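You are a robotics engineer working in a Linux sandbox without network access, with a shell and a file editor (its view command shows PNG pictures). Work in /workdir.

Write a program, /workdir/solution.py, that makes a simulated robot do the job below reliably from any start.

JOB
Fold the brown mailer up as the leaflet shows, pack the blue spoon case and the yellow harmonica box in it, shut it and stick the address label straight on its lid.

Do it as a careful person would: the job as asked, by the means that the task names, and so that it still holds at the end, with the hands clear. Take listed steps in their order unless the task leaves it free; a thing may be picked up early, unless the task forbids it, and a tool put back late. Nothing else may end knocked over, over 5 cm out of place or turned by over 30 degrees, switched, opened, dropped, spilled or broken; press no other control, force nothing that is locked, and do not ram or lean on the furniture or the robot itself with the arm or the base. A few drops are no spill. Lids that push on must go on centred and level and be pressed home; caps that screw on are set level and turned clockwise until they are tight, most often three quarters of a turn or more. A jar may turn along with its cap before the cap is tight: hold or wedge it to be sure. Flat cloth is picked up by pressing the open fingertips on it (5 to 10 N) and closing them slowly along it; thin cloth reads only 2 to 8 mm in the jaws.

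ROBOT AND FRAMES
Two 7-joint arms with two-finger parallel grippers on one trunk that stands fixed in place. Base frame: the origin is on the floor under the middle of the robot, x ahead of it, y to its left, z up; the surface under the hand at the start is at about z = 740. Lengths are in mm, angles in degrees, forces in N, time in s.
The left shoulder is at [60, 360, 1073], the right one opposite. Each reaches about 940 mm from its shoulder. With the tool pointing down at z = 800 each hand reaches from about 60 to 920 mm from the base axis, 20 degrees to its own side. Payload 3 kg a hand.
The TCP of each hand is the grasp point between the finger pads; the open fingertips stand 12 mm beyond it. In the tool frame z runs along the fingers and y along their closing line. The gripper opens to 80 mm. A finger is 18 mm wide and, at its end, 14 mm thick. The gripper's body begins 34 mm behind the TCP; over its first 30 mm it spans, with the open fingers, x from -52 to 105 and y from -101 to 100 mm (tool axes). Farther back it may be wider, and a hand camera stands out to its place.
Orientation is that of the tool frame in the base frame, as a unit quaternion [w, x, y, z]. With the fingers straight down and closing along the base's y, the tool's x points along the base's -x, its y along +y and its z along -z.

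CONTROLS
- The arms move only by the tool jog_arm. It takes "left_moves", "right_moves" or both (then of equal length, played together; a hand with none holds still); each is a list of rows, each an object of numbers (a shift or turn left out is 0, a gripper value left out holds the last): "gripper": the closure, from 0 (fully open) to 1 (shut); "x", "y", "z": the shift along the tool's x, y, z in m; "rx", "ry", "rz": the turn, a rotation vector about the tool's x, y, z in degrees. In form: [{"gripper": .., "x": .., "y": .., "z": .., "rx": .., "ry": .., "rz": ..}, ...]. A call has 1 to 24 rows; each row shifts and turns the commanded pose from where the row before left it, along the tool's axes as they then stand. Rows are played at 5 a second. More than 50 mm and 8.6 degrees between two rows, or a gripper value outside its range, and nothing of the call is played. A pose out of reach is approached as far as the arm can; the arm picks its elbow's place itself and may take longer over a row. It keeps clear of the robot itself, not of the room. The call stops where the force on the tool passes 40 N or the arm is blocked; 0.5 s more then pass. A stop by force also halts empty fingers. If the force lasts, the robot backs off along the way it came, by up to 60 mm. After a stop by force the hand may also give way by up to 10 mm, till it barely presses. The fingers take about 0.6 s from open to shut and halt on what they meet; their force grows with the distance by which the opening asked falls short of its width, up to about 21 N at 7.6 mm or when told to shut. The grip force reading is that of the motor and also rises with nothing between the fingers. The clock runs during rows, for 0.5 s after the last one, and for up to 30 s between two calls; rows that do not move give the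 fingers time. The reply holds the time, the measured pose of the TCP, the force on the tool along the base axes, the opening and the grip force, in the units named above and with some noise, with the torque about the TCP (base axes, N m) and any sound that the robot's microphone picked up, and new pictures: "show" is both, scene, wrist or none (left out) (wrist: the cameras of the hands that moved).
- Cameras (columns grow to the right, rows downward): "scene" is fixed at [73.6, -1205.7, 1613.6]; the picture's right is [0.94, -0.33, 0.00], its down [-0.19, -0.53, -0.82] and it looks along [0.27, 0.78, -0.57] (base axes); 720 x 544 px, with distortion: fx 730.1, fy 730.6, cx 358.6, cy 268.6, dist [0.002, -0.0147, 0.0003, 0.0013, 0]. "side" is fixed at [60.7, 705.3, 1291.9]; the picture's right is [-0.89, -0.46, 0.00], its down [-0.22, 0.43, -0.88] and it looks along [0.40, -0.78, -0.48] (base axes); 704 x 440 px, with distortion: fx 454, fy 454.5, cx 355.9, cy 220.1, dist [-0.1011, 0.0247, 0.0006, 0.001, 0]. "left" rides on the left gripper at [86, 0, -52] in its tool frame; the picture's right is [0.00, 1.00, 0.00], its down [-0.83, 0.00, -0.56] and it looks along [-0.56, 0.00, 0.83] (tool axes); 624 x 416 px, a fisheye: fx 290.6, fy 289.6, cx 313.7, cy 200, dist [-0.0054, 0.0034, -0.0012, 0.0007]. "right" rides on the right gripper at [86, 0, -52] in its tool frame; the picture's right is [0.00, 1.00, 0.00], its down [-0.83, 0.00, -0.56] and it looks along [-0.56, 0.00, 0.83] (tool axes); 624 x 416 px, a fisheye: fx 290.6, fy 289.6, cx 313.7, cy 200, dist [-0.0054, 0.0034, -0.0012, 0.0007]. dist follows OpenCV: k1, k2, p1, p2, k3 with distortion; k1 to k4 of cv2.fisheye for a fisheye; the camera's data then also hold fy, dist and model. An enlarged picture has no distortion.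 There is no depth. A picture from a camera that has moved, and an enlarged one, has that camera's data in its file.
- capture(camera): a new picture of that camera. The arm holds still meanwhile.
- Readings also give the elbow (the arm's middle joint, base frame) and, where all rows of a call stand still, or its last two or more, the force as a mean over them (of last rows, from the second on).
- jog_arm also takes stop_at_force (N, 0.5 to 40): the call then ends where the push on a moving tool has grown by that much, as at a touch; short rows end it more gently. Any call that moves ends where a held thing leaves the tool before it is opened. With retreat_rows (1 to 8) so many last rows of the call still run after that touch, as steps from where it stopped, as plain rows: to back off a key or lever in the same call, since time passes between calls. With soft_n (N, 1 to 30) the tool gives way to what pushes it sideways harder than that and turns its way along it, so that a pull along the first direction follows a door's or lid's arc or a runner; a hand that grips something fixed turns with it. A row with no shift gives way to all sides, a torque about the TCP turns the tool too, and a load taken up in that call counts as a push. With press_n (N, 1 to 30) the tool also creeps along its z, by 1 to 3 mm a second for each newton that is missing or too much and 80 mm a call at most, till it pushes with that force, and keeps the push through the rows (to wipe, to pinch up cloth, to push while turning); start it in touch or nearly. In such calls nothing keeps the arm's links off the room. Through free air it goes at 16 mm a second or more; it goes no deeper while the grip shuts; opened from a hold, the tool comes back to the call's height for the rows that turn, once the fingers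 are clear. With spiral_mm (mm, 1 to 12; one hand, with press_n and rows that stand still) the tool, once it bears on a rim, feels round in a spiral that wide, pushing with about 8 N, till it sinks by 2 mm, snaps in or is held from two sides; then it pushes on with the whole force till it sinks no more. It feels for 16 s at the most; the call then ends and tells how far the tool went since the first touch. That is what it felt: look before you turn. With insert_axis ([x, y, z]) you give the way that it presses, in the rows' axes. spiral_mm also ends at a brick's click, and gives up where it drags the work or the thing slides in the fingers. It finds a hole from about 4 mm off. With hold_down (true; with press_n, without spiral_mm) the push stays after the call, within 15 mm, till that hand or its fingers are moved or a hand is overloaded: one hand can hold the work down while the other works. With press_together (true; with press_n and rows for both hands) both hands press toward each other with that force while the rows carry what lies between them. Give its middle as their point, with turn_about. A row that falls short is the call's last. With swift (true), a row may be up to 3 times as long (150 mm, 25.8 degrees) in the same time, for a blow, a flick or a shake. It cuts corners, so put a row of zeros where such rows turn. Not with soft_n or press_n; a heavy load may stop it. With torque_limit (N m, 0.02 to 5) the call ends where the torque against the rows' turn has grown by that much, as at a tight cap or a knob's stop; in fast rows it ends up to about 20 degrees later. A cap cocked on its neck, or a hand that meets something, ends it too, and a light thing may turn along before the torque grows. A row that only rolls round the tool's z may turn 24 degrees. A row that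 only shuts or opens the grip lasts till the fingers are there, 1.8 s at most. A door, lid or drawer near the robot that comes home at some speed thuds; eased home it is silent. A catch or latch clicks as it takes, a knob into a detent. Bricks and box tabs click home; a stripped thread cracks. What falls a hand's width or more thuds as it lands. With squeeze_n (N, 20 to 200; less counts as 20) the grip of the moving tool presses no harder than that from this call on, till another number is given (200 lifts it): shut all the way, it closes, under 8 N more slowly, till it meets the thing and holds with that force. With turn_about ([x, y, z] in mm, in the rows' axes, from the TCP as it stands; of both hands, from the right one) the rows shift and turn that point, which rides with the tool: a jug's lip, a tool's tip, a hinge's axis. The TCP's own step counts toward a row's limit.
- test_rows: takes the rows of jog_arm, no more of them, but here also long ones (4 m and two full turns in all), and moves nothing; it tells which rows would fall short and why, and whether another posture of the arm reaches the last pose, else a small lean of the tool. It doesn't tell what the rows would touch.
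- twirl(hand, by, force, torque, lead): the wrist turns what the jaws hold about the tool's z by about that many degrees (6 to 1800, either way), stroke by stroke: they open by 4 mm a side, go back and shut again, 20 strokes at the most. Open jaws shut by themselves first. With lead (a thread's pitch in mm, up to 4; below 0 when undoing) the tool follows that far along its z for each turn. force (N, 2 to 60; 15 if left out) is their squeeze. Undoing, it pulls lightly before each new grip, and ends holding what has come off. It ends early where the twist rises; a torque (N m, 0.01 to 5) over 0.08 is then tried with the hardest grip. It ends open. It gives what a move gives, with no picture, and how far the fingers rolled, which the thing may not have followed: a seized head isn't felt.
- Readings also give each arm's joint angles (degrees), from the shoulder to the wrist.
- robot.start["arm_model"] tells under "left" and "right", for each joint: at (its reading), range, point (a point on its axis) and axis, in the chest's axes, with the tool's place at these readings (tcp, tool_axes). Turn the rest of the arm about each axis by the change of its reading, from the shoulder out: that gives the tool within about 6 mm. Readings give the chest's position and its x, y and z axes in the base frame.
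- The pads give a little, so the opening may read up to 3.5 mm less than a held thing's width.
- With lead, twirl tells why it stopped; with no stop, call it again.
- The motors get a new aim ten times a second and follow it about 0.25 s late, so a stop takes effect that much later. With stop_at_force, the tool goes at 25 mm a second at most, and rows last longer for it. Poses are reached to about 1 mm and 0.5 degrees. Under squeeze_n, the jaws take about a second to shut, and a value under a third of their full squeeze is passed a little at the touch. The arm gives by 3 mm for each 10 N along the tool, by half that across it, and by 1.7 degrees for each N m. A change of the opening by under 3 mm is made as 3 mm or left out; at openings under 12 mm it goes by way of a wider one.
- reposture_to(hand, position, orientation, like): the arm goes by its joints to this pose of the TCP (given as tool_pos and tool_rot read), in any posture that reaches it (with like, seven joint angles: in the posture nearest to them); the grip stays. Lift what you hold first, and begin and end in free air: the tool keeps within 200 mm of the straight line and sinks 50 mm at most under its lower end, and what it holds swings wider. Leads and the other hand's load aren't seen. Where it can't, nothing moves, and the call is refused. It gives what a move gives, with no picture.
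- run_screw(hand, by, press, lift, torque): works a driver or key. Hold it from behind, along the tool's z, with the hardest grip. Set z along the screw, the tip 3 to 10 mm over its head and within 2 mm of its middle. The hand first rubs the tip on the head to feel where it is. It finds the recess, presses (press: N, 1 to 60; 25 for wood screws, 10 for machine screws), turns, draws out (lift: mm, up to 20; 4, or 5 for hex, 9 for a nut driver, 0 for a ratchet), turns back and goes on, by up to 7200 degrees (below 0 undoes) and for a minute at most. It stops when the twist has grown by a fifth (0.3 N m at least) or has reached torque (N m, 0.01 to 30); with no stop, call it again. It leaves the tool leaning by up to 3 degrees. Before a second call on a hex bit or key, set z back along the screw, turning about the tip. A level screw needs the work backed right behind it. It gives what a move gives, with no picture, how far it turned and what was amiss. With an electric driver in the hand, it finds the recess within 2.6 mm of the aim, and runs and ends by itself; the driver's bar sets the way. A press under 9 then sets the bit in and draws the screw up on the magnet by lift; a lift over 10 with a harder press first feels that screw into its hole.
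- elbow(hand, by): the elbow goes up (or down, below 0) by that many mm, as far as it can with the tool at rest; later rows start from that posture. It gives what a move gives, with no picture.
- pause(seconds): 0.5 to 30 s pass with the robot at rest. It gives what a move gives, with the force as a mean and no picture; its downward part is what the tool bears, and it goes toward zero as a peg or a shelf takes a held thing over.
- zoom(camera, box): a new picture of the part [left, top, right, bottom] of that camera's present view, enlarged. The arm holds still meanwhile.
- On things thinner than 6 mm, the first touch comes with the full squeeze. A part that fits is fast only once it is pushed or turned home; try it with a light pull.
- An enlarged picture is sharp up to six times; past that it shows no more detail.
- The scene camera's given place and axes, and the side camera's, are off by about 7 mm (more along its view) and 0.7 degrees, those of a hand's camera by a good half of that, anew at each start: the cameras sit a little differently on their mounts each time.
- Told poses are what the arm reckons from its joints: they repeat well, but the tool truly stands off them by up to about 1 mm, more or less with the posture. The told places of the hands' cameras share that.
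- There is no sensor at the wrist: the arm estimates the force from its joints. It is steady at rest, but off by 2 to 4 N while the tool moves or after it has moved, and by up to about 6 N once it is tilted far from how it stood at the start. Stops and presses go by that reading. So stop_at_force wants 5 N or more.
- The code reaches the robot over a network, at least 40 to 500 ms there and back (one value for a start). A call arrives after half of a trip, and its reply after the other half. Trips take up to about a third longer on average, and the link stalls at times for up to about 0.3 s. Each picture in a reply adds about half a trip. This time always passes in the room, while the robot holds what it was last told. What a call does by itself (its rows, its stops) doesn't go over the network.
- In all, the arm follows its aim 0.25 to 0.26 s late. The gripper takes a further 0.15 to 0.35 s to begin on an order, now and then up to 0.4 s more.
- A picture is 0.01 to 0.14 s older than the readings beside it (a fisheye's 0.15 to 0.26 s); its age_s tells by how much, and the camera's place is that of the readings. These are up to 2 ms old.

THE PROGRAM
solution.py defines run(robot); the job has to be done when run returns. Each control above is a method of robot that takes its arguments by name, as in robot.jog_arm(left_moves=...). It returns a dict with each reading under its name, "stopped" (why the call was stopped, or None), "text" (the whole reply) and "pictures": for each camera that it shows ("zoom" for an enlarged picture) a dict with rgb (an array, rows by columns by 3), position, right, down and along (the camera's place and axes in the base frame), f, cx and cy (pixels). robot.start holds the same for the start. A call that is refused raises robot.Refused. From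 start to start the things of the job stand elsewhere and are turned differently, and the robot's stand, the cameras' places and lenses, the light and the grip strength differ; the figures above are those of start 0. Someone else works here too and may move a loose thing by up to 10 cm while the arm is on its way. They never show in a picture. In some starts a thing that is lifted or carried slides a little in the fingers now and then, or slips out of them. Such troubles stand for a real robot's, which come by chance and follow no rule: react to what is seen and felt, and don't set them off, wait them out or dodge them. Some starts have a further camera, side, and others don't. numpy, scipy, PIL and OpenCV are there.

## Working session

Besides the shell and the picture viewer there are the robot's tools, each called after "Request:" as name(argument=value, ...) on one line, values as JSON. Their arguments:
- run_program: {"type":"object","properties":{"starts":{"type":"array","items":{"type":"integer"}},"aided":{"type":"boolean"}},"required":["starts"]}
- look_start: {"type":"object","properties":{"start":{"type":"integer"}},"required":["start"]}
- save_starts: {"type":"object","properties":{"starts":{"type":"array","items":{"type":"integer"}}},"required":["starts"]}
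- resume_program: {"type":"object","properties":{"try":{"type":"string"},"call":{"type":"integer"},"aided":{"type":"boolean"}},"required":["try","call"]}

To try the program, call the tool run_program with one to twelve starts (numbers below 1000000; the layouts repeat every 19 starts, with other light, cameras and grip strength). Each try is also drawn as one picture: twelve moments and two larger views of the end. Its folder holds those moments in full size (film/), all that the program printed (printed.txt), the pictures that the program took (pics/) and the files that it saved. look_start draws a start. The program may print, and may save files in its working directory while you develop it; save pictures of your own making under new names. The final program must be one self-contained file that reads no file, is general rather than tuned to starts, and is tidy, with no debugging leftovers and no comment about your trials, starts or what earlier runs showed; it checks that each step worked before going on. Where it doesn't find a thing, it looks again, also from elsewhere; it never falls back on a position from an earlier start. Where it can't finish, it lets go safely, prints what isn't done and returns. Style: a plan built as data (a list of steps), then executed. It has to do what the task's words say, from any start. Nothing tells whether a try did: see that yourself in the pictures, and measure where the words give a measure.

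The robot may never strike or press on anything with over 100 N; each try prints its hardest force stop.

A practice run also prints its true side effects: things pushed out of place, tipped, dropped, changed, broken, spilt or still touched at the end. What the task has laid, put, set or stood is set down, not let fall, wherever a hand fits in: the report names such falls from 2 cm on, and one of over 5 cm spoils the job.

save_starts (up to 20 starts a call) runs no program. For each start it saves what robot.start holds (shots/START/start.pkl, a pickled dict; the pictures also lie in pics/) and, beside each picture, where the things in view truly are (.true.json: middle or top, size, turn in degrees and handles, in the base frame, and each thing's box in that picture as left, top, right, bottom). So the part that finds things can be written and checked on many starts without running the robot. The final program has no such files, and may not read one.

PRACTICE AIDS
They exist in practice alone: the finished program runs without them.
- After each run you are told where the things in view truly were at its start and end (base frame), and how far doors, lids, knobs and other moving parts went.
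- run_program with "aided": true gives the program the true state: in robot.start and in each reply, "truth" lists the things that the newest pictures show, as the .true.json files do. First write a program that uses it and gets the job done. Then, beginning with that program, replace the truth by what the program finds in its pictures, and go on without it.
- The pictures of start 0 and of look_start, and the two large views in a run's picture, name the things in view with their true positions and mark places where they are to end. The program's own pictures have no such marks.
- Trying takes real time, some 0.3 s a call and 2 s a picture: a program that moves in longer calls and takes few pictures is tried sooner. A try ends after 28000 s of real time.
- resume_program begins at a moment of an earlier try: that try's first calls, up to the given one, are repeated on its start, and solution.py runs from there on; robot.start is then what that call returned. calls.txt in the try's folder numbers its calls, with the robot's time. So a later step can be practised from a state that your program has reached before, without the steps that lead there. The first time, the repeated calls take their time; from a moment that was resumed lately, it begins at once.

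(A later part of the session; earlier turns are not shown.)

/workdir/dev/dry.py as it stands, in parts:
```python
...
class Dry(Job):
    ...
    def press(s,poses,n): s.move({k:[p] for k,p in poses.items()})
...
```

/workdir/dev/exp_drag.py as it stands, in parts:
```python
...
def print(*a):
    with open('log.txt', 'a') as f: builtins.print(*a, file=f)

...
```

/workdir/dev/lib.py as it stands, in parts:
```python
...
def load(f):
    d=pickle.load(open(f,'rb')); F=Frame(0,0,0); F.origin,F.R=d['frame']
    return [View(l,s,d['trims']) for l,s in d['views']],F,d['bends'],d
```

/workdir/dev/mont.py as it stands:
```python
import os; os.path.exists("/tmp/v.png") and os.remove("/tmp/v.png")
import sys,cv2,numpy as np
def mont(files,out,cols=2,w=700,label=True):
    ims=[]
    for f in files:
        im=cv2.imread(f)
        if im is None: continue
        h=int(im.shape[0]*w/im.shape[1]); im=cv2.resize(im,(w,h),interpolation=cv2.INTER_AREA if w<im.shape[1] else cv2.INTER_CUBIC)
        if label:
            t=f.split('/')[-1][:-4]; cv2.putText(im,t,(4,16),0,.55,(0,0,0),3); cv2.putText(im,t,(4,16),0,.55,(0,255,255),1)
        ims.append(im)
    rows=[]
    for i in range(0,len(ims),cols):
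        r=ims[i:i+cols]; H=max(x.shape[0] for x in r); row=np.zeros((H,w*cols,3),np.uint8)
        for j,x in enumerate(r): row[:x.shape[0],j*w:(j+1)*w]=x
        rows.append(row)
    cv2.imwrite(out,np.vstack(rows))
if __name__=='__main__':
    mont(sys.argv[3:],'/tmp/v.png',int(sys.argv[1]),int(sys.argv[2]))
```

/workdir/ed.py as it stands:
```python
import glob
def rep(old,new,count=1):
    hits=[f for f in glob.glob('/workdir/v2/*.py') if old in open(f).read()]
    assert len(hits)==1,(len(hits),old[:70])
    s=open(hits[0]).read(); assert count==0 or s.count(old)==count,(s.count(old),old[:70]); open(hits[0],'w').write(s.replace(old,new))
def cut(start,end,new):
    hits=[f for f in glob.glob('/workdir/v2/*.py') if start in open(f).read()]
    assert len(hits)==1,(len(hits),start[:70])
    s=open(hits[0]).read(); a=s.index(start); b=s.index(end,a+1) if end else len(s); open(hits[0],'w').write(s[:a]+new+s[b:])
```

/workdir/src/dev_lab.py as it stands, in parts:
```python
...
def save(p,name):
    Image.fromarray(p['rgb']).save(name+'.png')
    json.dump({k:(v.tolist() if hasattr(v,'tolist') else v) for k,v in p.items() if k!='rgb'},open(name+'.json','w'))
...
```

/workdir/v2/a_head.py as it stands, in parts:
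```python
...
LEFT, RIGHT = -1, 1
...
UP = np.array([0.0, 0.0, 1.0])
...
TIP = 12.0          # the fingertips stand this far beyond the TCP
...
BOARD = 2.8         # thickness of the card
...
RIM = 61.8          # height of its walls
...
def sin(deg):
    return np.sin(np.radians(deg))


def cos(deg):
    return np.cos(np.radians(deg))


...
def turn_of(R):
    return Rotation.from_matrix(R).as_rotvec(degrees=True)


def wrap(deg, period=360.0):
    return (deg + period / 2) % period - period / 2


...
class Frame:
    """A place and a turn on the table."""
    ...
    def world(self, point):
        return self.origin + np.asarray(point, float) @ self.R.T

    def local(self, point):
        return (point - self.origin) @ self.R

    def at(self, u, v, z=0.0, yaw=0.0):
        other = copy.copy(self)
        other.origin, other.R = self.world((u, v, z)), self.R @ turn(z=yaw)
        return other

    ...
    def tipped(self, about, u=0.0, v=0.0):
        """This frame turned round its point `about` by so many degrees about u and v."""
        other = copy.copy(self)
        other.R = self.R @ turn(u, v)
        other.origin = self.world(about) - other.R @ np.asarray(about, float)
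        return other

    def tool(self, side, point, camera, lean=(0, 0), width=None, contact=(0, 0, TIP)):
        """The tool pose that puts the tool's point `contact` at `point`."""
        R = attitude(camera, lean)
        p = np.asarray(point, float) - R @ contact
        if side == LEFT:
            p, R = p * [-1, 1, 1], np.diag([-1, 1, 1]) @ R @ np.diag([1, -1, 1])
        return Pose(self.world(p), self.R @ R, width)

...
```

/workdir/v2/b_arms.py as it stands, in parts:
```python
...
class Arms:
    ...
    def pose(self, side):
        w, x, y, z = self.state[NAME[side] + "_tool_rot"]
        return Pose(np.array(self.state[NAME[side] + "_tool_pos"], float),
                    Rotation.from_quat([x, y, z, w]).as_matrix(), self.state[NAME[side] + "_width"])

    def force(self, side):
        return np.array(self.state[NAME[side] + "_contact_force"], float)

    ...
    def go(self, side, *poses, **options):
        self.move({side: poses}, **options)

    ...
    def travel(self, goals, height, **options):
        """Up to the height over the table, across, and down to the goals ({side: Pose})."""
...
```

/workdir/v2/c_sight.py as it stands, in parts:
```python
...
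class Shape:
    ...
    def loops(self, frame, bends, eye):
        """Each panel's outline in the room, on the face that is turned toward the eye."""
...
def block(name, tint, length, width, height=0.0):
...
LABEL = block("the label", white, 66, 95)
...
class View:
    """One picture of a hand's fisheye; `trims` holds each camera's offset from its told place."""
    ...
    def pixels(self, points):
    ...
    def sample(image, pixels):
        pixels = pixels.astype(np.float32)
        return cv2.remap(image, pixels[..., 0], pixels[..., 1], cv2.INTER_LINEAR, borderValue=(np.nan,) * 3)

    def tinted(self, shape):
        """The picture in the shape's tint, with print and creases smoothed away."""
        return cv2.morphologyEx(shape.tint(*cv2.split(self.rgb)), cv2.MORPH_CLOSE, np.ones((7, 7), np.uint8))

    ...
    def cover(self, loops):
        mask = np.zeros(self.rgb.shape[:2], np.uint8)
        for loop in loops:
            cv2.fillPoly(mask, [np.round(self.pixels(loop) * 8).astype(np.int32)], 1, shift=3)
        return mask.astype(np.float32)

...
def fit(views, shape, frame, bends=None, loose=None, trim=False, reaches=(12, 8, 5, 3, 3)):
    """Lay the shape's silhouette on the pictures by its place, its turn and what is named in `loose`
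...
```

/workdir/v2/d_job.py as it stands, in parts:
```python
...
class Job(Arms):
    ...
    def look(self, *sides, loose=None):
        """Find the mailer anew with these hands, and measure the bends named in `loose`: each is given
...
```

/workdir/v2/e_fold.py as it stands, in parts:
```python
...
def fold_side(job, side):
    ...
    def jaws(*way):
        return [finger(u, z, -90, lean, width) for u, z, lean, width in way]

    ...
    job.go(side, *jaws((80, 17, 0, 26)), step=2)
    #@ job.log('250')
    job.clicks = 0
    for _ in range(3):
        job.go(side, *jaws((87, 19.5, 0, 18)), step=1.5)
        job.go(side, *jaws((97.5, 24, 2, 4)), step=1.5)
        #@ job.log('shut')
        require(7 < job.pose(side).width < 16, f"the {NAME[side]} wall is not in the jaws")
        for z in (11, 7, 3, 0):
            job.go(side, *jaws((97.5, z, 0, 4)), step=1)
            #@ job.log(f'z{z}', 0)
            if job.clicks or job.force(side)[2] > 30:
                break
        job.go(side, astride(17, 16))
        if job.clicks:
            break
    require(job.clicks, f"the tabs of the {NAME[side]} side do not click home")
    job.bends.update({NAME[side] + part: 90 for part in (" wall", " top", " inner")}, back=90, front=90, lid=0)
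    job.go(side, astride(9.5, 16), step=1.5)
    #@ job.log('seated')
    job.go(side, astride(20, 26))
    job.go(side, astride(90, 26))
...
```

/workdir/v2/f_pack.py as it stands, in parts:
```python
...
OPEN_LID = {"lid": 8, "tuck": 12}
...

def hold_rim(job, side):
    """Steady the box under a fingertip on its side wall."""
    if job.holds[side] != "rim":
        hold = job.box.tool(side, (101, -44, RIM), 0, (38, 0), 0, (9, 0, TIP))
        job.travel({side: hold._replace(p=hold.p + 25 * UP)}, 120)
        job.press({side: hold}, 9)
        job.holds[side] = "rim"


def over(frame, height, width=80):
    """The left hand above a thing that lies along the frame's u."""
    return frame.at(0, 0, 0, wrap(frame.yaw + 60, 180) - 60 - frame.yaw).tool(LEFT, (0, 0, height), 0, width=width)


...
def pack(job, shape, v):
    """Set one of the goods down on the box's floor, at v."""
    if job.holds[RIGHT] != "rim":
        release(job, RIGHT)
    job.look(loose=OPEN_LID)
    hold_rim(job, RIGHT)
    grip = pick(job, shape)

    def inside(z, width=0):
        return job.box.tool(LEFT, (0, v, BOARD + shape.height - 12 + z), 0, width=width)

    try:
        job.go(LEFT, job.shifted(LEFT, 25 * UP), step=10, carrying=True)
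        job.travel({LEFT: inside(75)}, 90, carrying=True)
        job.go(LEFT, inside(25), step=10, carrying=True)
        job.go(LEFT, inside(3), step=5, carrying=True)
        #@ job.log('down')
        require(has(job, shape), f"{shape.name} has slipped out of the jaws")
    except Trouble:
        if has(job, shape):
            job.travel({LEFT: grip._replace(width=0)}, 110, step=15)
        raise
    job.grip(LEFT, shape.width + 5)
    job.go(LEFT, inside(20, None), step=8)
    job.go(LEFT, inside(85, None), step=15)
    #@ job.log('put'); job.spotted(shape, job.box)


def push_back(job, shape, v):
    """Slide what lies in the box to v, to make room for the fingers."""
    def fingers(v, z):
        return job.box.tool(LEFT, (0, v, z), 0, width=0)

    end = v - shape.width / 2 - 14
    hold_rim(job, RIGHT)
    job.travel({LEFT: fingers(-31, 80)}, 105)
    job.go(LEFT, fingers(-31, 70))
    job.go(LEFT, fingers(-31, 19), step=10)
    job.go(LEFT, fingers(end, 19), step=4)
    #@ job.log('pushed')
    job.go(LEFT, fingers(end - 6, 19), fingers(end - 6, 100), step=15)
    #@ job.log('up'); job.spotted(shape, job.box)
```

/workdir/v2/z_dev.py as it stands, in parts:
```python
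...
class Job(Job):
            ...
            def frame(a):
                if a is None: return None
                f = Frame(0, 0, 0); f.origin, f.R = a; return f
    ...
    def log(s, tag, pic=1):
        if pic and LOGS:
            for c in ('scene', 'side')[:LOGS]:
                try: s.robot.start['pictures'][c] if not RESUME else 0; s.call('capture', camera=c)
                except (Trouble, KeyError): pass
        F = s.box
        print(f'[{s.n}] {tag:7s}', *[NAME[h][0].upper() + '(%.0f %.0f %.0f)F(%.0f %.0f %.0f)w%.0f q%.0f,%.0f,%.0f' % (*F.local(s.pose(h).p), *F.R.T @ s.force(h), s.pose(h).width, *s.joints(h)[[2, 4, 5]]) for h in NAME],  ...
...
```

```bash
cd /workdir; python3 - <<'E'
import pickle,glob,numpy as np
for s in (42,44,45,47,48):
    f=sorted(glob.glob(f'runs/086_start{s}/fit*.pkl'))[-1]; T=pickle.load(open(f,'rb'))['truth']
    m=T['brown mailer']; c,sn=np.cos(np.radians(m['yaw'])),np.sin(np.radians(m['yaw'])); R=np.array([[c,-sn,0],[sn,c,0],[0,0,1]])
    print(s,' '.join(f"{k.replace('brown mailer ','').replace(' ','_')}={v['now']:.0f}" for k,v in T.items() if 'now' in v))
    print('   ',*[f"{k[:6]} {((np.array(T[k]['centre'])-m['centre'])@R).round()} {(T[k]['yaw']-m['yaw']+90)%180-90:.0f}" for k in ('blue spoon case','yellow harmonica box','address label')])
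print({k:v for k,v in T.items() if 'label' in k or 'leaflet' in k or k=='brown mailer' or 'lid'==k[-3:]})
E
for s in 42 48; do sed 's/ q[-0-9,]*//g' runs/086_start$s/log.txt | awk '/^== 12 /{f=1} /^== 15 /{f=0} f' | cut -c1-150; done
```

```text
42 tuck_flap=88 left_lid_wing=92 lid=92 left_back_ear=90 back_wall=91 front_wall=90 right_lid_wing=92 right_front_ear=90 left_front_ear=90 left_outer_wall=90 left_wall_top=82 left_inner_wall=97 right_outer_wall=90 right_back_ear=90 right_wall_top=88 right_inner_wall=92
    blue s [-6. 34. 13.] 3 yellow [  5. -19.  14.] 0 addres [19. -3. 59.] -1
44 right_back_ear=90 right_lid_wing=93 back_wall=91 lid=92 right_outer_wall=90 right_wall_top=87 right_inner_wall=92 tuck_flap=88 left_inner_wall=91 right_front_ear=90 left_back_ear=90 left_lid_wing=93 left_wall_top=88 left_outer_wall=90 left_front_ear=90 front_wall=90
    blue s [-6. 40. 13.] 0 yellow [  1. -18.  14.] -1 addres [15. -4. 59.] -1
45 tuck_flap=88 lid=92 right_lid_wing=92 left_inner_wall=91 left_lid_wing=93 back_wall=91 left_front_ear=90 left_wall_top=88 right_back_ear=90 left_outer_wall=90 front_wall=90 right_outer_wall=90 left_back_ear=90 right_wall_top=84 right_inner_wall=95 right_front_ear=90
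    blue s [ 5. 40. 13.] -1 yellow [  1. -19.  14.] 0 addres [14. -0. 59.] -1
47 left_inner_wall=91 left_wall_top=88 left_outer_wall=90 left_back_ear=90 left_front_ear=90 left_lid_wing=92 right_lid_wing=90 right_back_ear=90 lid=92 back_wall=91 right_outer_wall=90 right_wall_top=85 right_inner_wall=94 right_front_ear=90 front_wall=90 tuck_flap=88
    blue s [ 5. 39. 13.] 0 yellow [  2. -19.  14.] 1 addres [17. -2. 59.] 0
48 right_lid_wing=92 left_inner_wall=90 lid=92 left_wall_top=90 tuck_flap=88 right_back_ear=90 left_back_ear=90 back_wall=91 left_outer_wall=90 left_lid_wing=94 left_front_ear=90 right_inner_wall=92 right_wall_top=88 right_outer_wall=90 right_front_ear=90 front_wall=90
    blue s [-3. 24. 13.] 3 yellow [  2. -21.  14.] 2 addres [21. -2. 59.] 0
{'brown mailer': {'name': 'brown mailer', 'centre': [471.0, 11.0, 741.0], 'size': [206.0, 128.0, 3.0], 'yaw': -95.0, 'tilt': 0, 'foot_top_z': [740.0, 743.0], 'n': 449}, 'address label': {'name': 'address label', 'centre': [467.0, -10.0, 800.0], 'size': [66.0, 95.0, 0.0], 'yaw': -95.0, 'tilt': 2, 'foot_top_z': [798.0, 802.0], 'n': 449}, 'brown mailer lid': {'name': 'brown mailer lid', 'centre': [472.0, 11.0, 798.0], 'moves': 'turns', 'axis': [-0.09, -1.0, 0.0], 'pivot': [534.0, 5.0, 800.0], 'now': 91.5, 'shut_open': [90.0, 0.0], 'n': 444}, 'label feeder': {'name': 'label feeder', 'centre': [430.0, -426.0, 777.0], 'size': [120.0, 118.0, 75.0], 'yaw': -117.0, 'tilt': 0, 'foot_top_z': [740.0, 815.0], 'n': 413}, 'mailer leaflet': {'name': 'mailer leaflet', 'centre': [856.0, -1.0, 873.0], 'size': [420.0, 193.0, 265.0], 'yaw': -94.0, 'tilt': 0, 'foot_top_z': [740.0, 1005.0], 'n': 270}}
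== 12 pack the spoon case (call 333, 556 s) 
[337] look    sup 0.73 moved(-0 -0|0.0) | box(0 1 1|0|0) 
      the spoon case at [560.5 264.5 745. ] support 0.75
[344] the spoon case off (2.8 1.0 11.0|0.2) tilt 0
      close support 0.95 [-1.6 -0.3 -5.3]
[347] the spoon case off (4.3 1.2 16.3|0.2) tilt 0
[350] got     L(-287 95 27)F(-1 -1 -0)w41 R(102 -43 77)F(-2 -2 10)w0 box(0 1 1|0|0) 
[355] down    L(0 9 28)F(0 0 4)w41 R(102 -43 77)F(-1 -2 9)w0 box(5 9 1|-4|0) 
[359] put     L(0 9 110)F(-0 -1 0)w47 R(102 -43 77)F(-1 -2 10)w0 box(5 9 1|-4|0) lid=-66
[359] the spoon case off (-2.0 9.7 14.0|0.0) tilt 0
== 13 push it to the back (call 359, 589 s) 
[364] pushed  L(0 6 31)F(-1 -3 3)w0 R(102 -42 78)F(-1 -0 8)w0 box(4 9 1|-4|0) back=88
[366] up      L(0 -0 111)F(-1 -1 0)w0 R(102 -42 78)F(-1 0 8)w0 box(4 9 1|-4|0) 
[366] the spoon case off (-2.6 39.7 14.0|0.0) tilt 0
== 14 pack the harmonica box (call 366, 598 s) 
[369] look    sup 0.75 moved(7 8|-3.8) lid~-68 | box(-3 1 1|-0|0) 
      the harmonica box at [473.3 251.9 745. ] support 0.93
[372] the harmonica box off (1.1 0.2 12.0|0.2) tilt 0
      close support 0.98 [-0.8 -0.2 -1. ]
[375] the harmonica box off (1.9 0.4 13.0|0.1) tilt 0
[378] got     L(-280 -17 28)F(0 -2 0)w34 R(98 -44 78)F(-1 -0 10)w0 box(-3 1 1|-0|0) 
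[383] down    L(-0 -18 36)F(-6 -8 18)w34 R(98 -44 78)F(-1 0 10)w0 box(-3 0 1|-0|0) 
[387] put     L(-1 -18 111)F(-1 -1 0)w39 R(98 -44 78)F(-1 -1 10)w0 box(-3 -1 1|1|0) 
[387] the harmonica box off (-1.1 -17.9 15.0|-0.2) tilt 0
== 12 pack the spoon case (call 285, 607 s) 
[289] look    sup 0.69 moved(0 0|0.1) | box(0 2 1|-0|0) 
      the spoon case at [381.3 390.9 745. ] support 0.74
[297] the spoon case off (2.8 -0.6 11.0|-0.1) tilt 0
      close support 0.90 [ 0.1 -0.7 -4.4]
[300] the spoon case off (2.8 0.1 15.4|-0.2) tilt 0
[303] got     L(-390 -85 27)F(1 -0 -0)w41 R(104 -43 76)F(3 -0 9)w0 box(0 2 1|-0|0) 
[308] down    L(-0 8 28)F(0 1 2)w41 R(104 -43 76)F(4 -0 8)w0 box(0 2 1|-0|0) 
[312] put     L(-1 8 109)F(1 0 -1)w47 R(104 -43 76)F(3 0 7)w0 box(0 2 1|-0|0) lid=-70
[312] the spoon case off (-4.0 8.5 14.0|-0.4) tilt 0
== 13 push it to the back (call 312, 653 s) 
[317] pushed  L(-0 4 31)F(0 -1 1)w0 R(103 -44 74)F(3 1 1)w0 box(-4 11 3|-4|1) 
[319] up      L(-0 -1 112)F(-0 1 -1)w0 R(104 -44 74)F(3 0 0)w0 box(-4 11 1|-4|0) 
[319] the spoon case off (-6.3 38.4 14.0|-1.4) tilt 0
== 14 pack the harmonica box (call 319, 666 s) 
[323] look    sup 0.78 moved(-3 11|-3.8) lid~-71 | box(-1 1 1|-1|0) 
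      the harmonica box at [428.8 318.  745. ] support 0.90
[326] the harmonica box off (-0.3 -1.0 12.0|-0.0) tilt 0
      close support 0.95 [ 0.4  0.  -0.1]
[329] the harmonica box off (-0.7 -1.0 12.1|-0.0) tilt 0
[332] got     L(-310 -65 30)F(1 1 -1)w33 R(110 -47 74)F(2 2 1)w0 box(-1 1 1|-1|0) 
[337] down    L(1 -17 37)F(-4 -3 13)w33 R(110 -47 74)F(1 0 -0)w0 box(-1 1 1|0|0) 
[341] put     L(-0 -17 113)F(1 1 -1)w39 R(110 -47 74)F(1 1 0)w0 box(-1 -1 1|-1|0) 
[341] the harmonica box off (-0.4 -16.2 15.0|-0.6) tilt 0
```

```bash
cd /workdir; python3 - <<'E'
exec(open('/workdir/ed.py').read())
cut("def hold_rim(job, side):","def over(frame",'''def hold_rim(job, side):
    """Steady the box under a fingertip on its side wall."""
    hold = job.box.tool(side, (99.5, -44, RIM), 0, (38, 0), 0, (9, 0, TIP))
    if job.holds[side] != "rim" or np.linalg.norm(job.pose(side).p - hold.p) > 5:
        job.travel({side: hold._replace(p=hold.p + 25 * UP)}, 120)
        job.press({side: hold}, 9)
        job.holds[side] = "rim"


''')
rep('''    def inside(z, width=0):
        return job.box.tool(LEFT, (0, v, BOARD + shape.height - 12 + z), 0, width=width)
''','''    def inside(z, width=0, out=0):
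        return job.box.tool(LEFT, (out, v, BOARD + shape.height - 12 + z), 0, width=width)
''')
rep('''        job.travel({LEFT: inside(75)}, 90, carrying=True)
        job.go(LEFT, inside(25), step=10, carrying=True)
''','''        job.travel({LEFT: inside(75, out=250)}, 90, carrying=True)
        job.go(LEFT, inside(75), step=30, carrying=True)
        job.go(LEFT, inside(25), step=10, carrying=True)
''')
rep('''    end = v - shape.width / 2 - 14
    hold_rim(job, RIGHT)
''','''    end = v - shape.width / 2 - 13
    job.look(loose=OPEN_LID)
    hold_rim(job, RIGHT)
''')
rep('''        for z in (11, 7, 3, 0):
            job.go(side, *jaws((97.5, z, 0, 4)), step=1)
            #@ job.log(f'z{z}', 0)
            if job.clicks or job.force(side)[2] > 30:
                break
''','''        z = 12
        while not job.clicks and z > -1 and job.force(side)[2] < 29:
            job.go(side, *jaws((97.5, z, 0, 4)), step=1)
            #@ job.log(f'z{z:.0f}', 0)
            z -= np.clip((32 - job.force(side)[2]) / 3.3, 1, 4)
''')
E
for s in 42 44 45 47 48; do sed 's/ q[-0-9,]*//g' runs/086_start$s/log.txt | awk '/^== 17 /{f=1} f' | grep 'label\|pinch\|peeled' | cut -c1-110; done; fs=""; for s in 42 44 45 47 48; do n=$(awk '/^== 17 /{f=1} f' runs/086_start$s/log.txt | grep -B1 '\] over' | head -1 | sed 's/^\[\([0-9]*\)\].*/\1/'); fs="$fs $(ls runs/086_start$s/fit$n?.jpg)"; done; echo $fs; python3 dev/mont.py 2 624 $(echo $fs | cut -d' ' -f1-4)
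```

```text
== 17 stick the label on (call 441, 710 s) 
      the label at [ 430.6 -491.7  815. ] support 0.98
[449] the label off (-0.4 0.5 0.0|0.3) tilt 0
[454] pinch   L(-140 12 242)F(-0 -0 0)w80 R(495 -43 93)F(-1 -1 -0)w0 box(-1 0 1|0|0) 
[457] peeled  L(-140 12 242)F(0 -1 -0)w80 R(482 -44 178)F(-2 -0 -0)w0 box(-1 0 1|0|0) 
[461] the label off (-8.6 -0.1 -7.0|-1.6) tilt 61
[466] the label off (-1.6 0.3 16.0|-0.6) tilt 27
[474] the label off (0.6 -2.6 0.0|0.4) tilt 3
[494] the label off (2.5 -0.4 -1.0|0.4) tilt 2
The mailer is folded, packed, shut and labelled.
== 17 stick the label on (call 448, 772 s) 
      the label at [ 464.1 -417.7  815. ] support 0.97
[456] the label off (0.7 1.1 0.0|-0.2) tilt 0
[461] pinch   L(-139 14 242)F(1 -1 -0)w80 R(436 -15 92)F(-2 -0 4)w0 box(-0 1 1|1|0) 
[464] peeled  L(-139 15 242)F(2 -1 -1)w80 R(423 -15 178)F(-1 -0 -0)w0 box(-0 1 1|1|0) 
[468] the label off (-11.9 -1.2 -9.0|-2.5) tilt 61
[473] the label off (-4.9 -0.9 15.0|-1.5) tilt 23
[481] the label off (-2.8 -2.8 0.0|0.5) tilt 3
[501] the label off (-1.9 -0.7 -1.0|0.5) tilt 2
The mailer is folded, packed, shut and labelled.
== 17 stick the label on (call 536, 831 s) 
      the label at [ 450.6 -449.2  815. ] support 1.00
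[543] the label off (-0.2 0.6 0.0|0.4) tilt 0
[548] pinch   L(-140 23 242)F(1 0 2)w80 R(407 -61 93)F(1 1 -2)w0 box(1 1 1|-0|0) 
[551] peeled  L(-140 23 242)F(-0 -1 1)w80 R(398 -54 179)F(3 1 -1)w0 box(1 1 1|-0|0) 
[555] the label off (-13.4 1.4 -9.0|-2.1) tilt 61
[560] the label off (-5.4 2.3 15.0|-1.1) tilt 22
[567] the label off (-4.5 -0.7 0.0|-1.1) tilt 2
[587] the label off (-2.4 2.2 -1.0|-0.1) tilt 2
The mailer is folded, packed, shut and labelled.
== 17 stick the label on (call 450, 695 s) 
      the label at [ 682.  -127.3  815. ] support 0.44
[459] the label NOT FOUND
      the label at [ 399.9 -473.8  815. ] support 1.00
[462] the label off (-0.0 2.2 0.0|-0.0) tilt 0
      the label at [ 682.4 -126.7  815. ] support 0.43
[465] the label NOT FOUND
      the label at [ 400.1 -473.6  815. ] support 1.00
[468] the label off (-0.2 2.5 0.0|0.4) tilt 0
      the label at [ 399.  -473.7  815. ] support 0.96
[471] the label off (-0.7 1.5 0.0|-0.1) tilt 0
[476] pinch   L(-139 22 242)F(1 -0 -0)w80 R(477 -118 93)F(1 1 -2)w0 box(-1 -0 1|0|0) 
[479] peeled  L(-139 22 242)F(0 -0 0)w80 R(467 -124 179)F(-0 1 -4)w0 box(-1 -0 1|0|0) 
[483] the label off (-10.6 -0.4 -10.0|0.2) tilt 61
[488] the label off (-3.6 0.5 15.0|0.2) tilt 21
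[496] the label off (-2.6 -1.5 0.0|0.2) tilt 2
[516] the label off (0.5 1.5 -1.0|1.2) tilt 2
The mailer is folded, packed, shut and labelled.
== 17 stick the label on (call 396, 815 s) 
      the label at [ 399.  -409.9  815. ] support 0.98
[404] the label off (0.3 1.3 0.0|-0.6) tilt 0
[410] pinch   L(384 -65 93)F(-1 0 -2)w0 R(648 30 357)F(0 -1 0)w80 box(1 1 1|0|0) 
[413] peeled  L(394 -70 179)F(2 1 0)w0 R(648 30 356)F(1 -1 0)w80 box(1 1 1|0|0) 
[417] the label off (9.6 0.7 -8.0|1.2) tilt 61
[422] the label off (2.6 1.2 16.0|0.2) tilt 25
[429] the label off (0.7 -0.9 0.0|-0.8) tilt 1
[449] the label off (-1.4 -0.1 -1.0|-0.8) tilt 2
The mailer is folded, packed, shut and labelled.
runs/086_start42/fit461l.jpg runs/086_start44/fit468l.jpg runs/086_start45/fit555l.jpg runs/086_start47/fit483l.jpg runs/086_start48/fit417r.jpg
```

View /tmp/v.png

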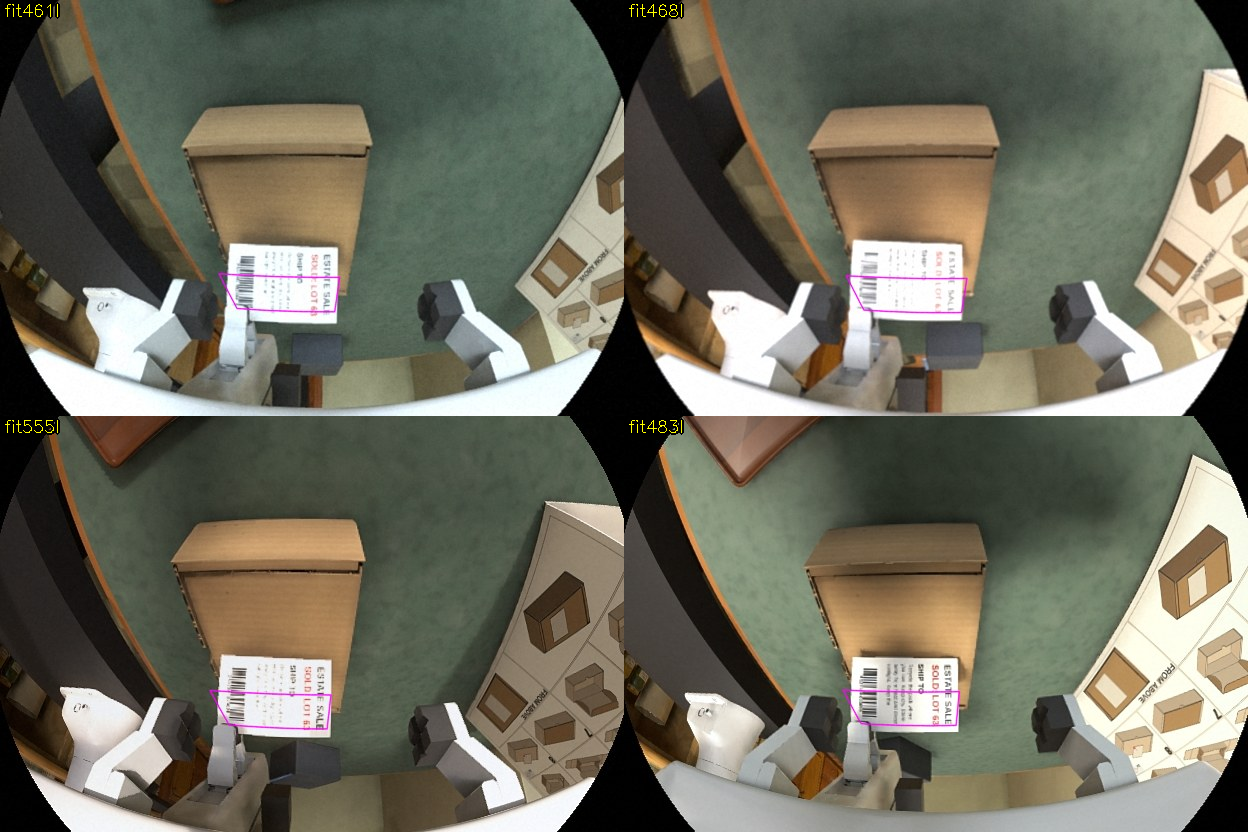

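```bash
cd /workdir; python3 -c "
from PIL import Image
im=Image.open('runs/086_start44/film.png'); print(im.size); w,h=im.size; im.crop((0,int(h*0.55),w,h)).save('/tmp/v.png')"
```

```text
(1280, 1000)
```

View /tmp/v.png

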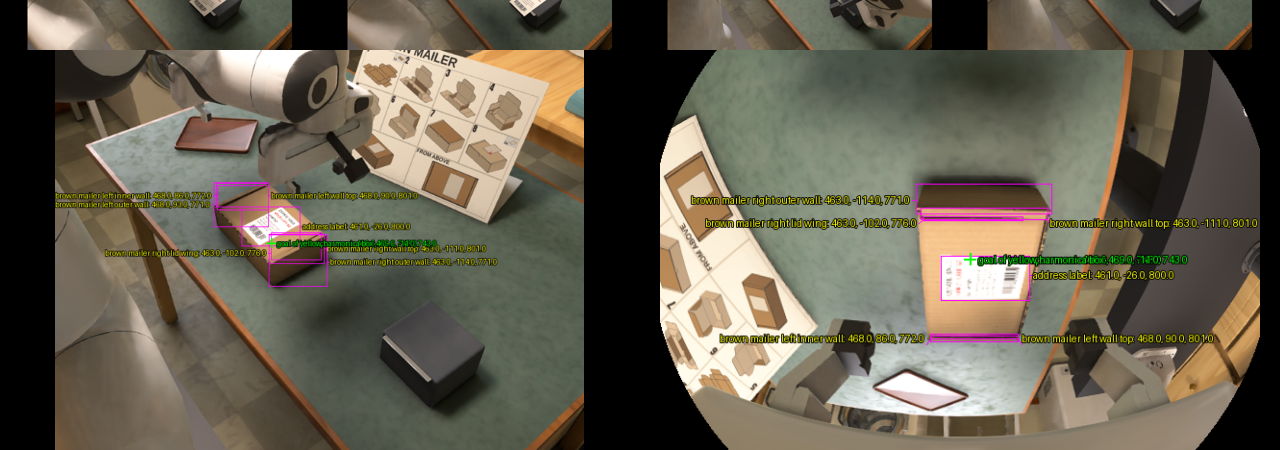

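```bash
cd /workdir; cat > dev/leaf.py <<'E'
import glob,pickle,json,numpy as np,cv2
from PIL import Image
tiles=[]
for s in range(19):
    st=pickle.load(open(f'/workdir/shots/{s}/start.pkl','rb')); p=st['pictures']['scene']
    t=[g for g in glob.glob(f'/workdir/shots/{s}/**/*scene*.true.json',recursive=True)][0]; d=json.load(open(t)); d=d.get('things',d) if isinstance(d,dict) else d
    L=[x for x in d if 'leaflet' in x['name']]
    if not L: continue
    L=L[0]; a=np.radians(L['yaw']); u=np.array([np.cos(a),np.sin(a),0]); v=np.array([-np.sin(a),np.cos(a),0]); z=np.array([0,0,1.])
    foot=np.array([*L['centre'][:2],740])-v*96; up=v*np.sin(np.radians(27))+z*np.cos(np.radians(27))
    U,W=np.meshgrid(np.linspace(-20,215,235),np.linspace(130,-10,140)); P=foot+U[...,None]*u+W[...,None]*up-p['position']
    x,y,zz=[P@np.array(p[k]) for k in('right','down','along')]
    tiles.append(cv2.remap(np.asarray(p['rgb']),np.float32(p['cx']+p['f']*x/zz),np.float32(p['cy']+p['f']*y/zz),cv2.INTER_CUBIC))
tiles=tiles[:15]; tiles+=[tiles[0]*0]*(15-len(tiles))
Image.fromarray(np.vstack([np.hstack(tiles[i:i+5]) for i in range(0,15,5)])).save('/tmp/v.png')
E
python3 dev/leaf.py
```

```text
(no output)
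```

View /tmp/v.png

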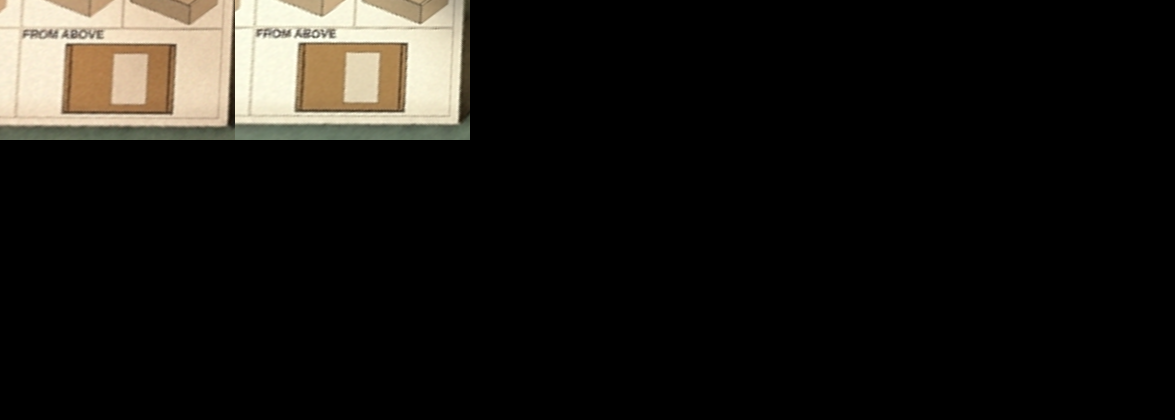

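```bash
cd /workdir; cat > dev/leaf.py <<'E'
import glob,pickle
exec(''.join(open(f).read() for f in sorted(glob.glob('/workdir/v2/[a-c]_*.py'))))
from PIL import Image
tiles=[]
for d in sorted(glob.glob('/workdir/runs/08[456]_*')):
    fs=sorted(glob.glob(d+'/fit*.pkl'))
    L=pickle.load(open(fs[-1],'rb'))['truth'].get('mailer leaflet')
    if not L: continue
    F=Frame(*L['centre'][:2],L['yaw']); U,W=np.meshgrid(np.linspace(-20,215,235),np.linspace(120,-10,130))
    P=F.world(np.dstack([U,-96+W*sin(27),W*cos(27)])); best=None
    for f in fs[:3]:
        k=pickle.load(open(f,'rb'))
        for lens,side in k['views']:
            v=View(lens,side,k['trims']); px=v.pixels(P); r=np.linalg.norm(px-(312,208),axis=-1).max()
            if px[...,1].min()>0 and px[...,1].max()<330 and (best is None or r<best[0]): best=r,np.nan_to_num(v.sample(v.rgb,px)).astype(np.uint8)
    if best: tiles.append(best[1])
tiles=tiles[:15]; tiles+=[tiles[0]*0]*(-len(tiles)%5)
Image.fromarray(np.vstack([np.hstack(tiles[i:i+5]) for i in range(0,len(tiles),5)])).save('/tmp/v.png')
E
python3 dev/leaf.py
```

```text
(no output)
```

View /tmp/v.png

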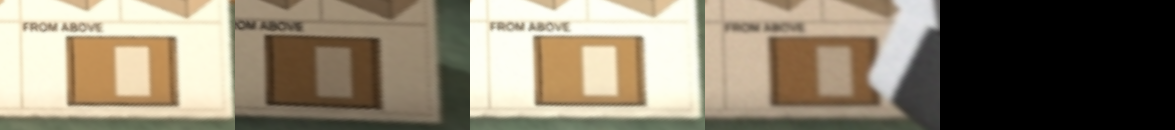

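```bash
cd /workdir; cat > dev/inhand.py <<'E'
import glob,pickle
exec(''.join(open(f).read() for f in sorted(glob.glob('/workdir/v2/[a-c]_*.py'))))
np.set_printoptions(precision=1,suppress=True)
for f,side in (('42/fit461',1),('44/fit468',1),('45/fit555',1),('47/fit483',1),('48/fit417',-1)):
    k=pickle.load(open(f'/workdir/runs/086_start{f}.pkl','rb')); views=[View(l,s,k['trims']) for l,s in k['views']]
    spot=Frame(0,0,0); spot.origin,spot.R=k['frame']; spot=spot.at(0,0,-45)
    hang=spot.at(-side*11,0,36.5).tipped((0,0,0),v=-side*61); t=k['truth']['address label']
    o=f+' true '+str(hang.local(np.array(t['centre'])))+' %.1f'%wrap(t['yaw']-spot.yaw,180)
    for start in (hang,hang.at(8,6,0,8),hang.at(-10,-8,0,-14),hang.at(0,0,0,25)):
        r=fit(views,LABEL,start,reaches=(20,12,8,5,3,3)); o+=' | %s %.1f s%.2f'%(hang.local(r.frame.origin)[:2],turn_of(hang.R.T@r.frame.R)[2],r.support['all'])
    print(o)
E
python3 dev/inhand.py
```

```text
42/fit461 true [ 2.5 -0.1 -1.4] -1.6 | [ 2.5 -0. ] -1.1 s0.94 | [ 2.5 -0. ] -1.0 s0.94 | [ 2.4 -0. ] -1.1 s0.94 | [ 2.5 -0. ] -1.0 s0.94
44/fit468 true [-0.9 -1.2  0.6] -2.5 | [-1.2 -2.8] -1.0 s0.94 | [-1.3 -2.7] -1.0 s0.94 | [-1.2 -2.7] -1.1 s0.94 | [-1.3 -2.8] -1.0 s0.94
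45/fit555 true [-1.6  1.4  1.9] -2.1 | [-1.   0.5] -0.8 s0.95 | [-1.   0.5] -0.8 s0.95 | [-1.   0.5] -0.9 s0.95 | [-1.   0.5] -0.7 s0.95
47/fit483 true [-1.1 -0.4 -1.1] 0.2 | [-1.2  0.1] -0.1 s0.94 | [-1.2  0.1] -0.0 s0.94 | [-1.2  0.1] -0.1 s0.94 | [-1.2  0.2] 0.0 s0.94
48/fit417 true [-1.1  0.7 -1. ] 1.2 | [-2.4  0.6] 1.4 s0.50 | [13.6  1. ] 0.7 s0.27 | [ -2. -11.] 1.2 s0.36 | [-8.5 -2.9] 10.3 s0.18
```

```bash
cd /workdir; python3 dev/mont.py 2 624 runs/086_start48/fit417r.jpg runs/086_start48/fit449r.jpg
```

```text
(no output)
```

View /tmp/v.png

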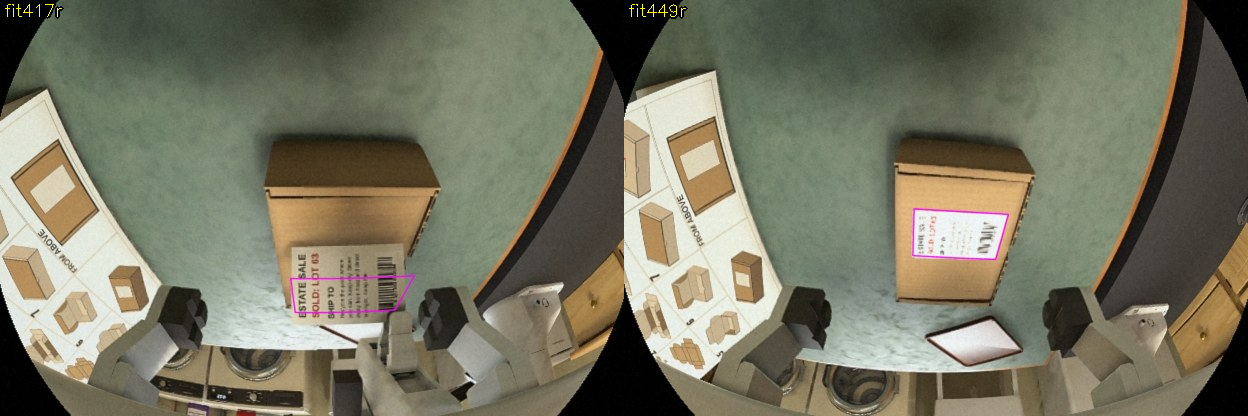

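```bash
cd /workdir; python3 - <<'E'
s=open('/workdir/dev/inhand.py').read()
s=s.replace("    for start in","""    for start in""").replace("r=fit(views,LABEL,start,","paper=np.median(views[0].rgb[views[0].cover(LABEL.loops(start,{},views[0].eye))>0],axis=0); sh=block('l',lambda *c:np.maximum(45-np.linalg.norm(np.dstack(c)-paper,axis=-1),0),66,95); r=fit(views,sh,start,")
s=s.replace("hang.at(0,0,0,25))","hang.at(0,0,0,25),hang.at(-90,0,0,0),hang.at(0,110,0,0))")
open('/workdir/dev/inhand.py','w').write(s)
E
python3 dev/inhand.py
```

```text
42/fit461 true [ 2.5 -0.1 -1.4] -1.6 | [ 2.4 -0.1] -1.1 s0.92 | [ 2.5 -0.1] -0.8 s0.91 | [ 2.3 -0.2] -0.7 s0.91 | [ 2.5 -0. ] -0.7 s0.89 | [-87.5 -20.5] 4.3 s0.08 | [  6.3 108.9] 6.2 s0.15
44/fit468 true [-0.9 -1.2  0.6] -2.5 | [-1.2 -2.7] -1.0 s0.95 | [-1.3 -2.6] -1.1 s0.95 | [-1.3 -2.7] -1.1 s0.95 | [-1.3 -2.7] -1.0 s0.95 | [-77.9  -0.3] 2.7 s0.41 | [ -4.2 109.4] 6.8 s0.08
45/fit555 true [-1.6  1.4  1.9] -2.1 | [-0.9  0.7] -0.7 s0.86 | [-0.9  0.4] -1.1 s0.82 | [-0.9  0.5] -1.0 s0.82 | [-0.9  0.5] -0.9 s0.83 | [-73.6   4.5] 7.2 s0.23 | [ 11.6 105.6] 2.7 s0.23
47/fit483 true [-1.1 -0.4 -1.1] 0.2 | [-0.7 -1.5] -0.8 s0.45 | [-1.4 -3.1] 3.3 s0.44 | [-1.7 -3. ] 0.8 s0.48 | [-0.1 -3. ] 11.8 s0.29 | [-74.3  -2.9] 0.8 s0.18 | [-12.9 107.7] -9.5 s0.27
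48/fit417 true [-1.1  0.7 -1. ] 1.2 | [ 0.5 -2.3] 0.0 s0.38 | [ 0.6 -2.3] 0.2 s0.39 | [ 0.6 -2.3] -0.1 s0.42 | [ 0.6 -2.5] 0.3 s0.39 | [-84.2 -11.6] 7.7 s0.38 | [ 11.3 111.1] 16.8 s0.23
```

```bash
cd /workdir; cat > dev/inhand.py <<'E'
import glob,pickle
exec(''.join(open(f).read() for f in sorted(glob.glob('/workdir/v2/[a-c]_*.py'))))
np.set_printoptions(precision=1,suppress=True)
from PIL import Image
T=[]
for K,W in ((7,45),(9,70)):
  for f,side in (('42/fit461',1),('44/fit468',1),('45/fit555',1),('47/fit483',1),('48/fit417',-1)):
    k=pickle.load(open(f'/workdir/runs/086_start{f}.pkl','rb')); views=[View(l,s,k['trims']) for l,s in k['views']]
    spot=Frame(0,0,0); spot.origin,spot.R=k['frame']; spot=spot.at(0,0,-45)
    hang=spot.at(-side*11,0,36.5).tipped((0,0,0),v=-side*61); t=k['truth']['address label']
    o=f+' true '+str(hang.local(np.array(t['centre'])))+' %.1f'%wrap(t['yaw']-spot.yaw,180)
    blank=cv2.morphologyEx(views[0].rgb,cv2.MORPH_CLOSE,np.ones((K,K),np.uint8))
    for start in (hang,hang.at(8,6,0,8),hang.at(-10,-8,0,-14),hang.at(-90,0,0,0),hang.at(0,110,0,0)):
        paper=np.median(blank[views[0].cover(LABEL.loops(start,{},views[0].eye))>0],axis=0); sh=block('l',lambda *c:np.maximum(W-np.linalg.norm(blank-paper,axis=-1),0),66,95)
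        r=fit(views,sh,start,reaches=(20,12,8,5,3,3)); o+=' | %s %.1f s%.2f'%(hang.local(r.frame.origin)[:2],turn_of(hang.R.T@r.frame.R)[2],r.support['all'])
        if start is hang and K==7: x,y=views[0].pixels(hang.origin).astype(int); T.append(np.uint8(views[0].tinted(sh)[y-70:y+70,x-90:x+90]*5))
    print(o)
Image.fromarray(np.hstack(T)).save('/tmp/v.png')
E
python3 dev/inhand.py
```

```text
42/fit461 true [ 2.5 -0.1 -1.4] -1.6 | [2.5 0. ] -1.0 s0.91 | [2.5 0. ] -1.0 s0.92 | [2.5 0. ] -1.1 s0.92 | [-96.1 -28. ] 0.3 s0.41 | [  6.6 108.8] 6.5 s0.15
44/fit468 true [-0.9 -1.2  0.6] -2.5 | [-1.2 -2.7] -0.9 s0.95 | [-1.2 -2.7] -1.0 s0.95 | [-1.2 -2.7] -1.0 s0.95 | [-98.1  -6.7] -0.1 s0.32 | [  9.4 102.4] -10.9 s0.24
45/fit555 true [-1.6  1.4  1.9] -2.1 | [-0.8  0.7] -0.8 s0.83 | [-0.9  0.8] -0.7 s0.85 | [-0.8  0.7] -0.8 s0.85 | [-76.5   5.6] -1.0 s0.35 | [ 11.6 106.5] 2.9 s0.20
47/fit483 true [-1.1 -0.4 -1.1] 0.2 | [-1.2  0.7] -0.8 s0.68 | [-1.3  0.5] -1.0 s0.58 | [-1.3  0.8] -1.0 s0.53 | [-76.    3.3] 3.7 s0.15 | [ -1.3 105. ] -9.4 s0.21
48/fit417 true [-1.1  0.7 -1. ] 1.2 | [-2.7  1.4] -0.2 s0.50 | [-1.9  0.5] -0.1 s0.48 | [-2.7  1.3] -0.2 s0.48 | [-85.3 -11.3] 6.5 s0.44 | [ -6.9 103.9] 13.3 s0.20
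42/fit461 true [ 2.5 -0.1 -1.4] -1.6 | [ 2.4 -0.1] -1.0 s0.94 | [ 2.4 -0.1] -1.0 s0.94 | [ 2.4 -0.1] -1.1 s0.94 | [-74.9  27.4] 0.5 s0.39 | [  6.5 108.6] 6.6 s0.14
44/fit468 true [-0.9 -1.2  0.6] -2.5 | [-1.3 -2.7] -1.1 s0.94 | [-1.3 -2.7] -1.0 s0.94 | [-1.3 -2.7] -1.1 s0.95 | [-99.5   7.7] 0.3 s0.42 | [  5.3 103.6] -10.7 s0.18
45/fit555 true [-1.6  1.4  1.9] -2.1 | [-0.9  0.7] -0.7 s0.89 | [-0.9  0.7] -0.7 s0.88 | [-0.9  0.7] -0.8 s0.89 | [-76.9  -9.1] -0.3 s0.36 | [ 11.8 106.5] 4.2 s0.21
47/fit483 true [-1.1 -0.4 -1.1] 0.2 | [-1.2  0.6] -0.6 s0.79 | [-1.3  0.3] -0.1 s0.79 | [-1.3  0.4] -0.2 s0.80 | [-76.4   8.4] 11.8 s0.27 | [  8.9 103.7] -9.0 s0.17
48/fit417 true [-1.1  0.7 -1. ] 1.2 | [-2.   0.5] -0.0 s0.50 | [-1.9  0.5] 0.1 s0.48 | [ -1.9 -14.3] 0.4 s0.36 | [-85.5 -10.3] 5.4 s0.43 | [ 13.1 107.4] 9.3 s0.27
```

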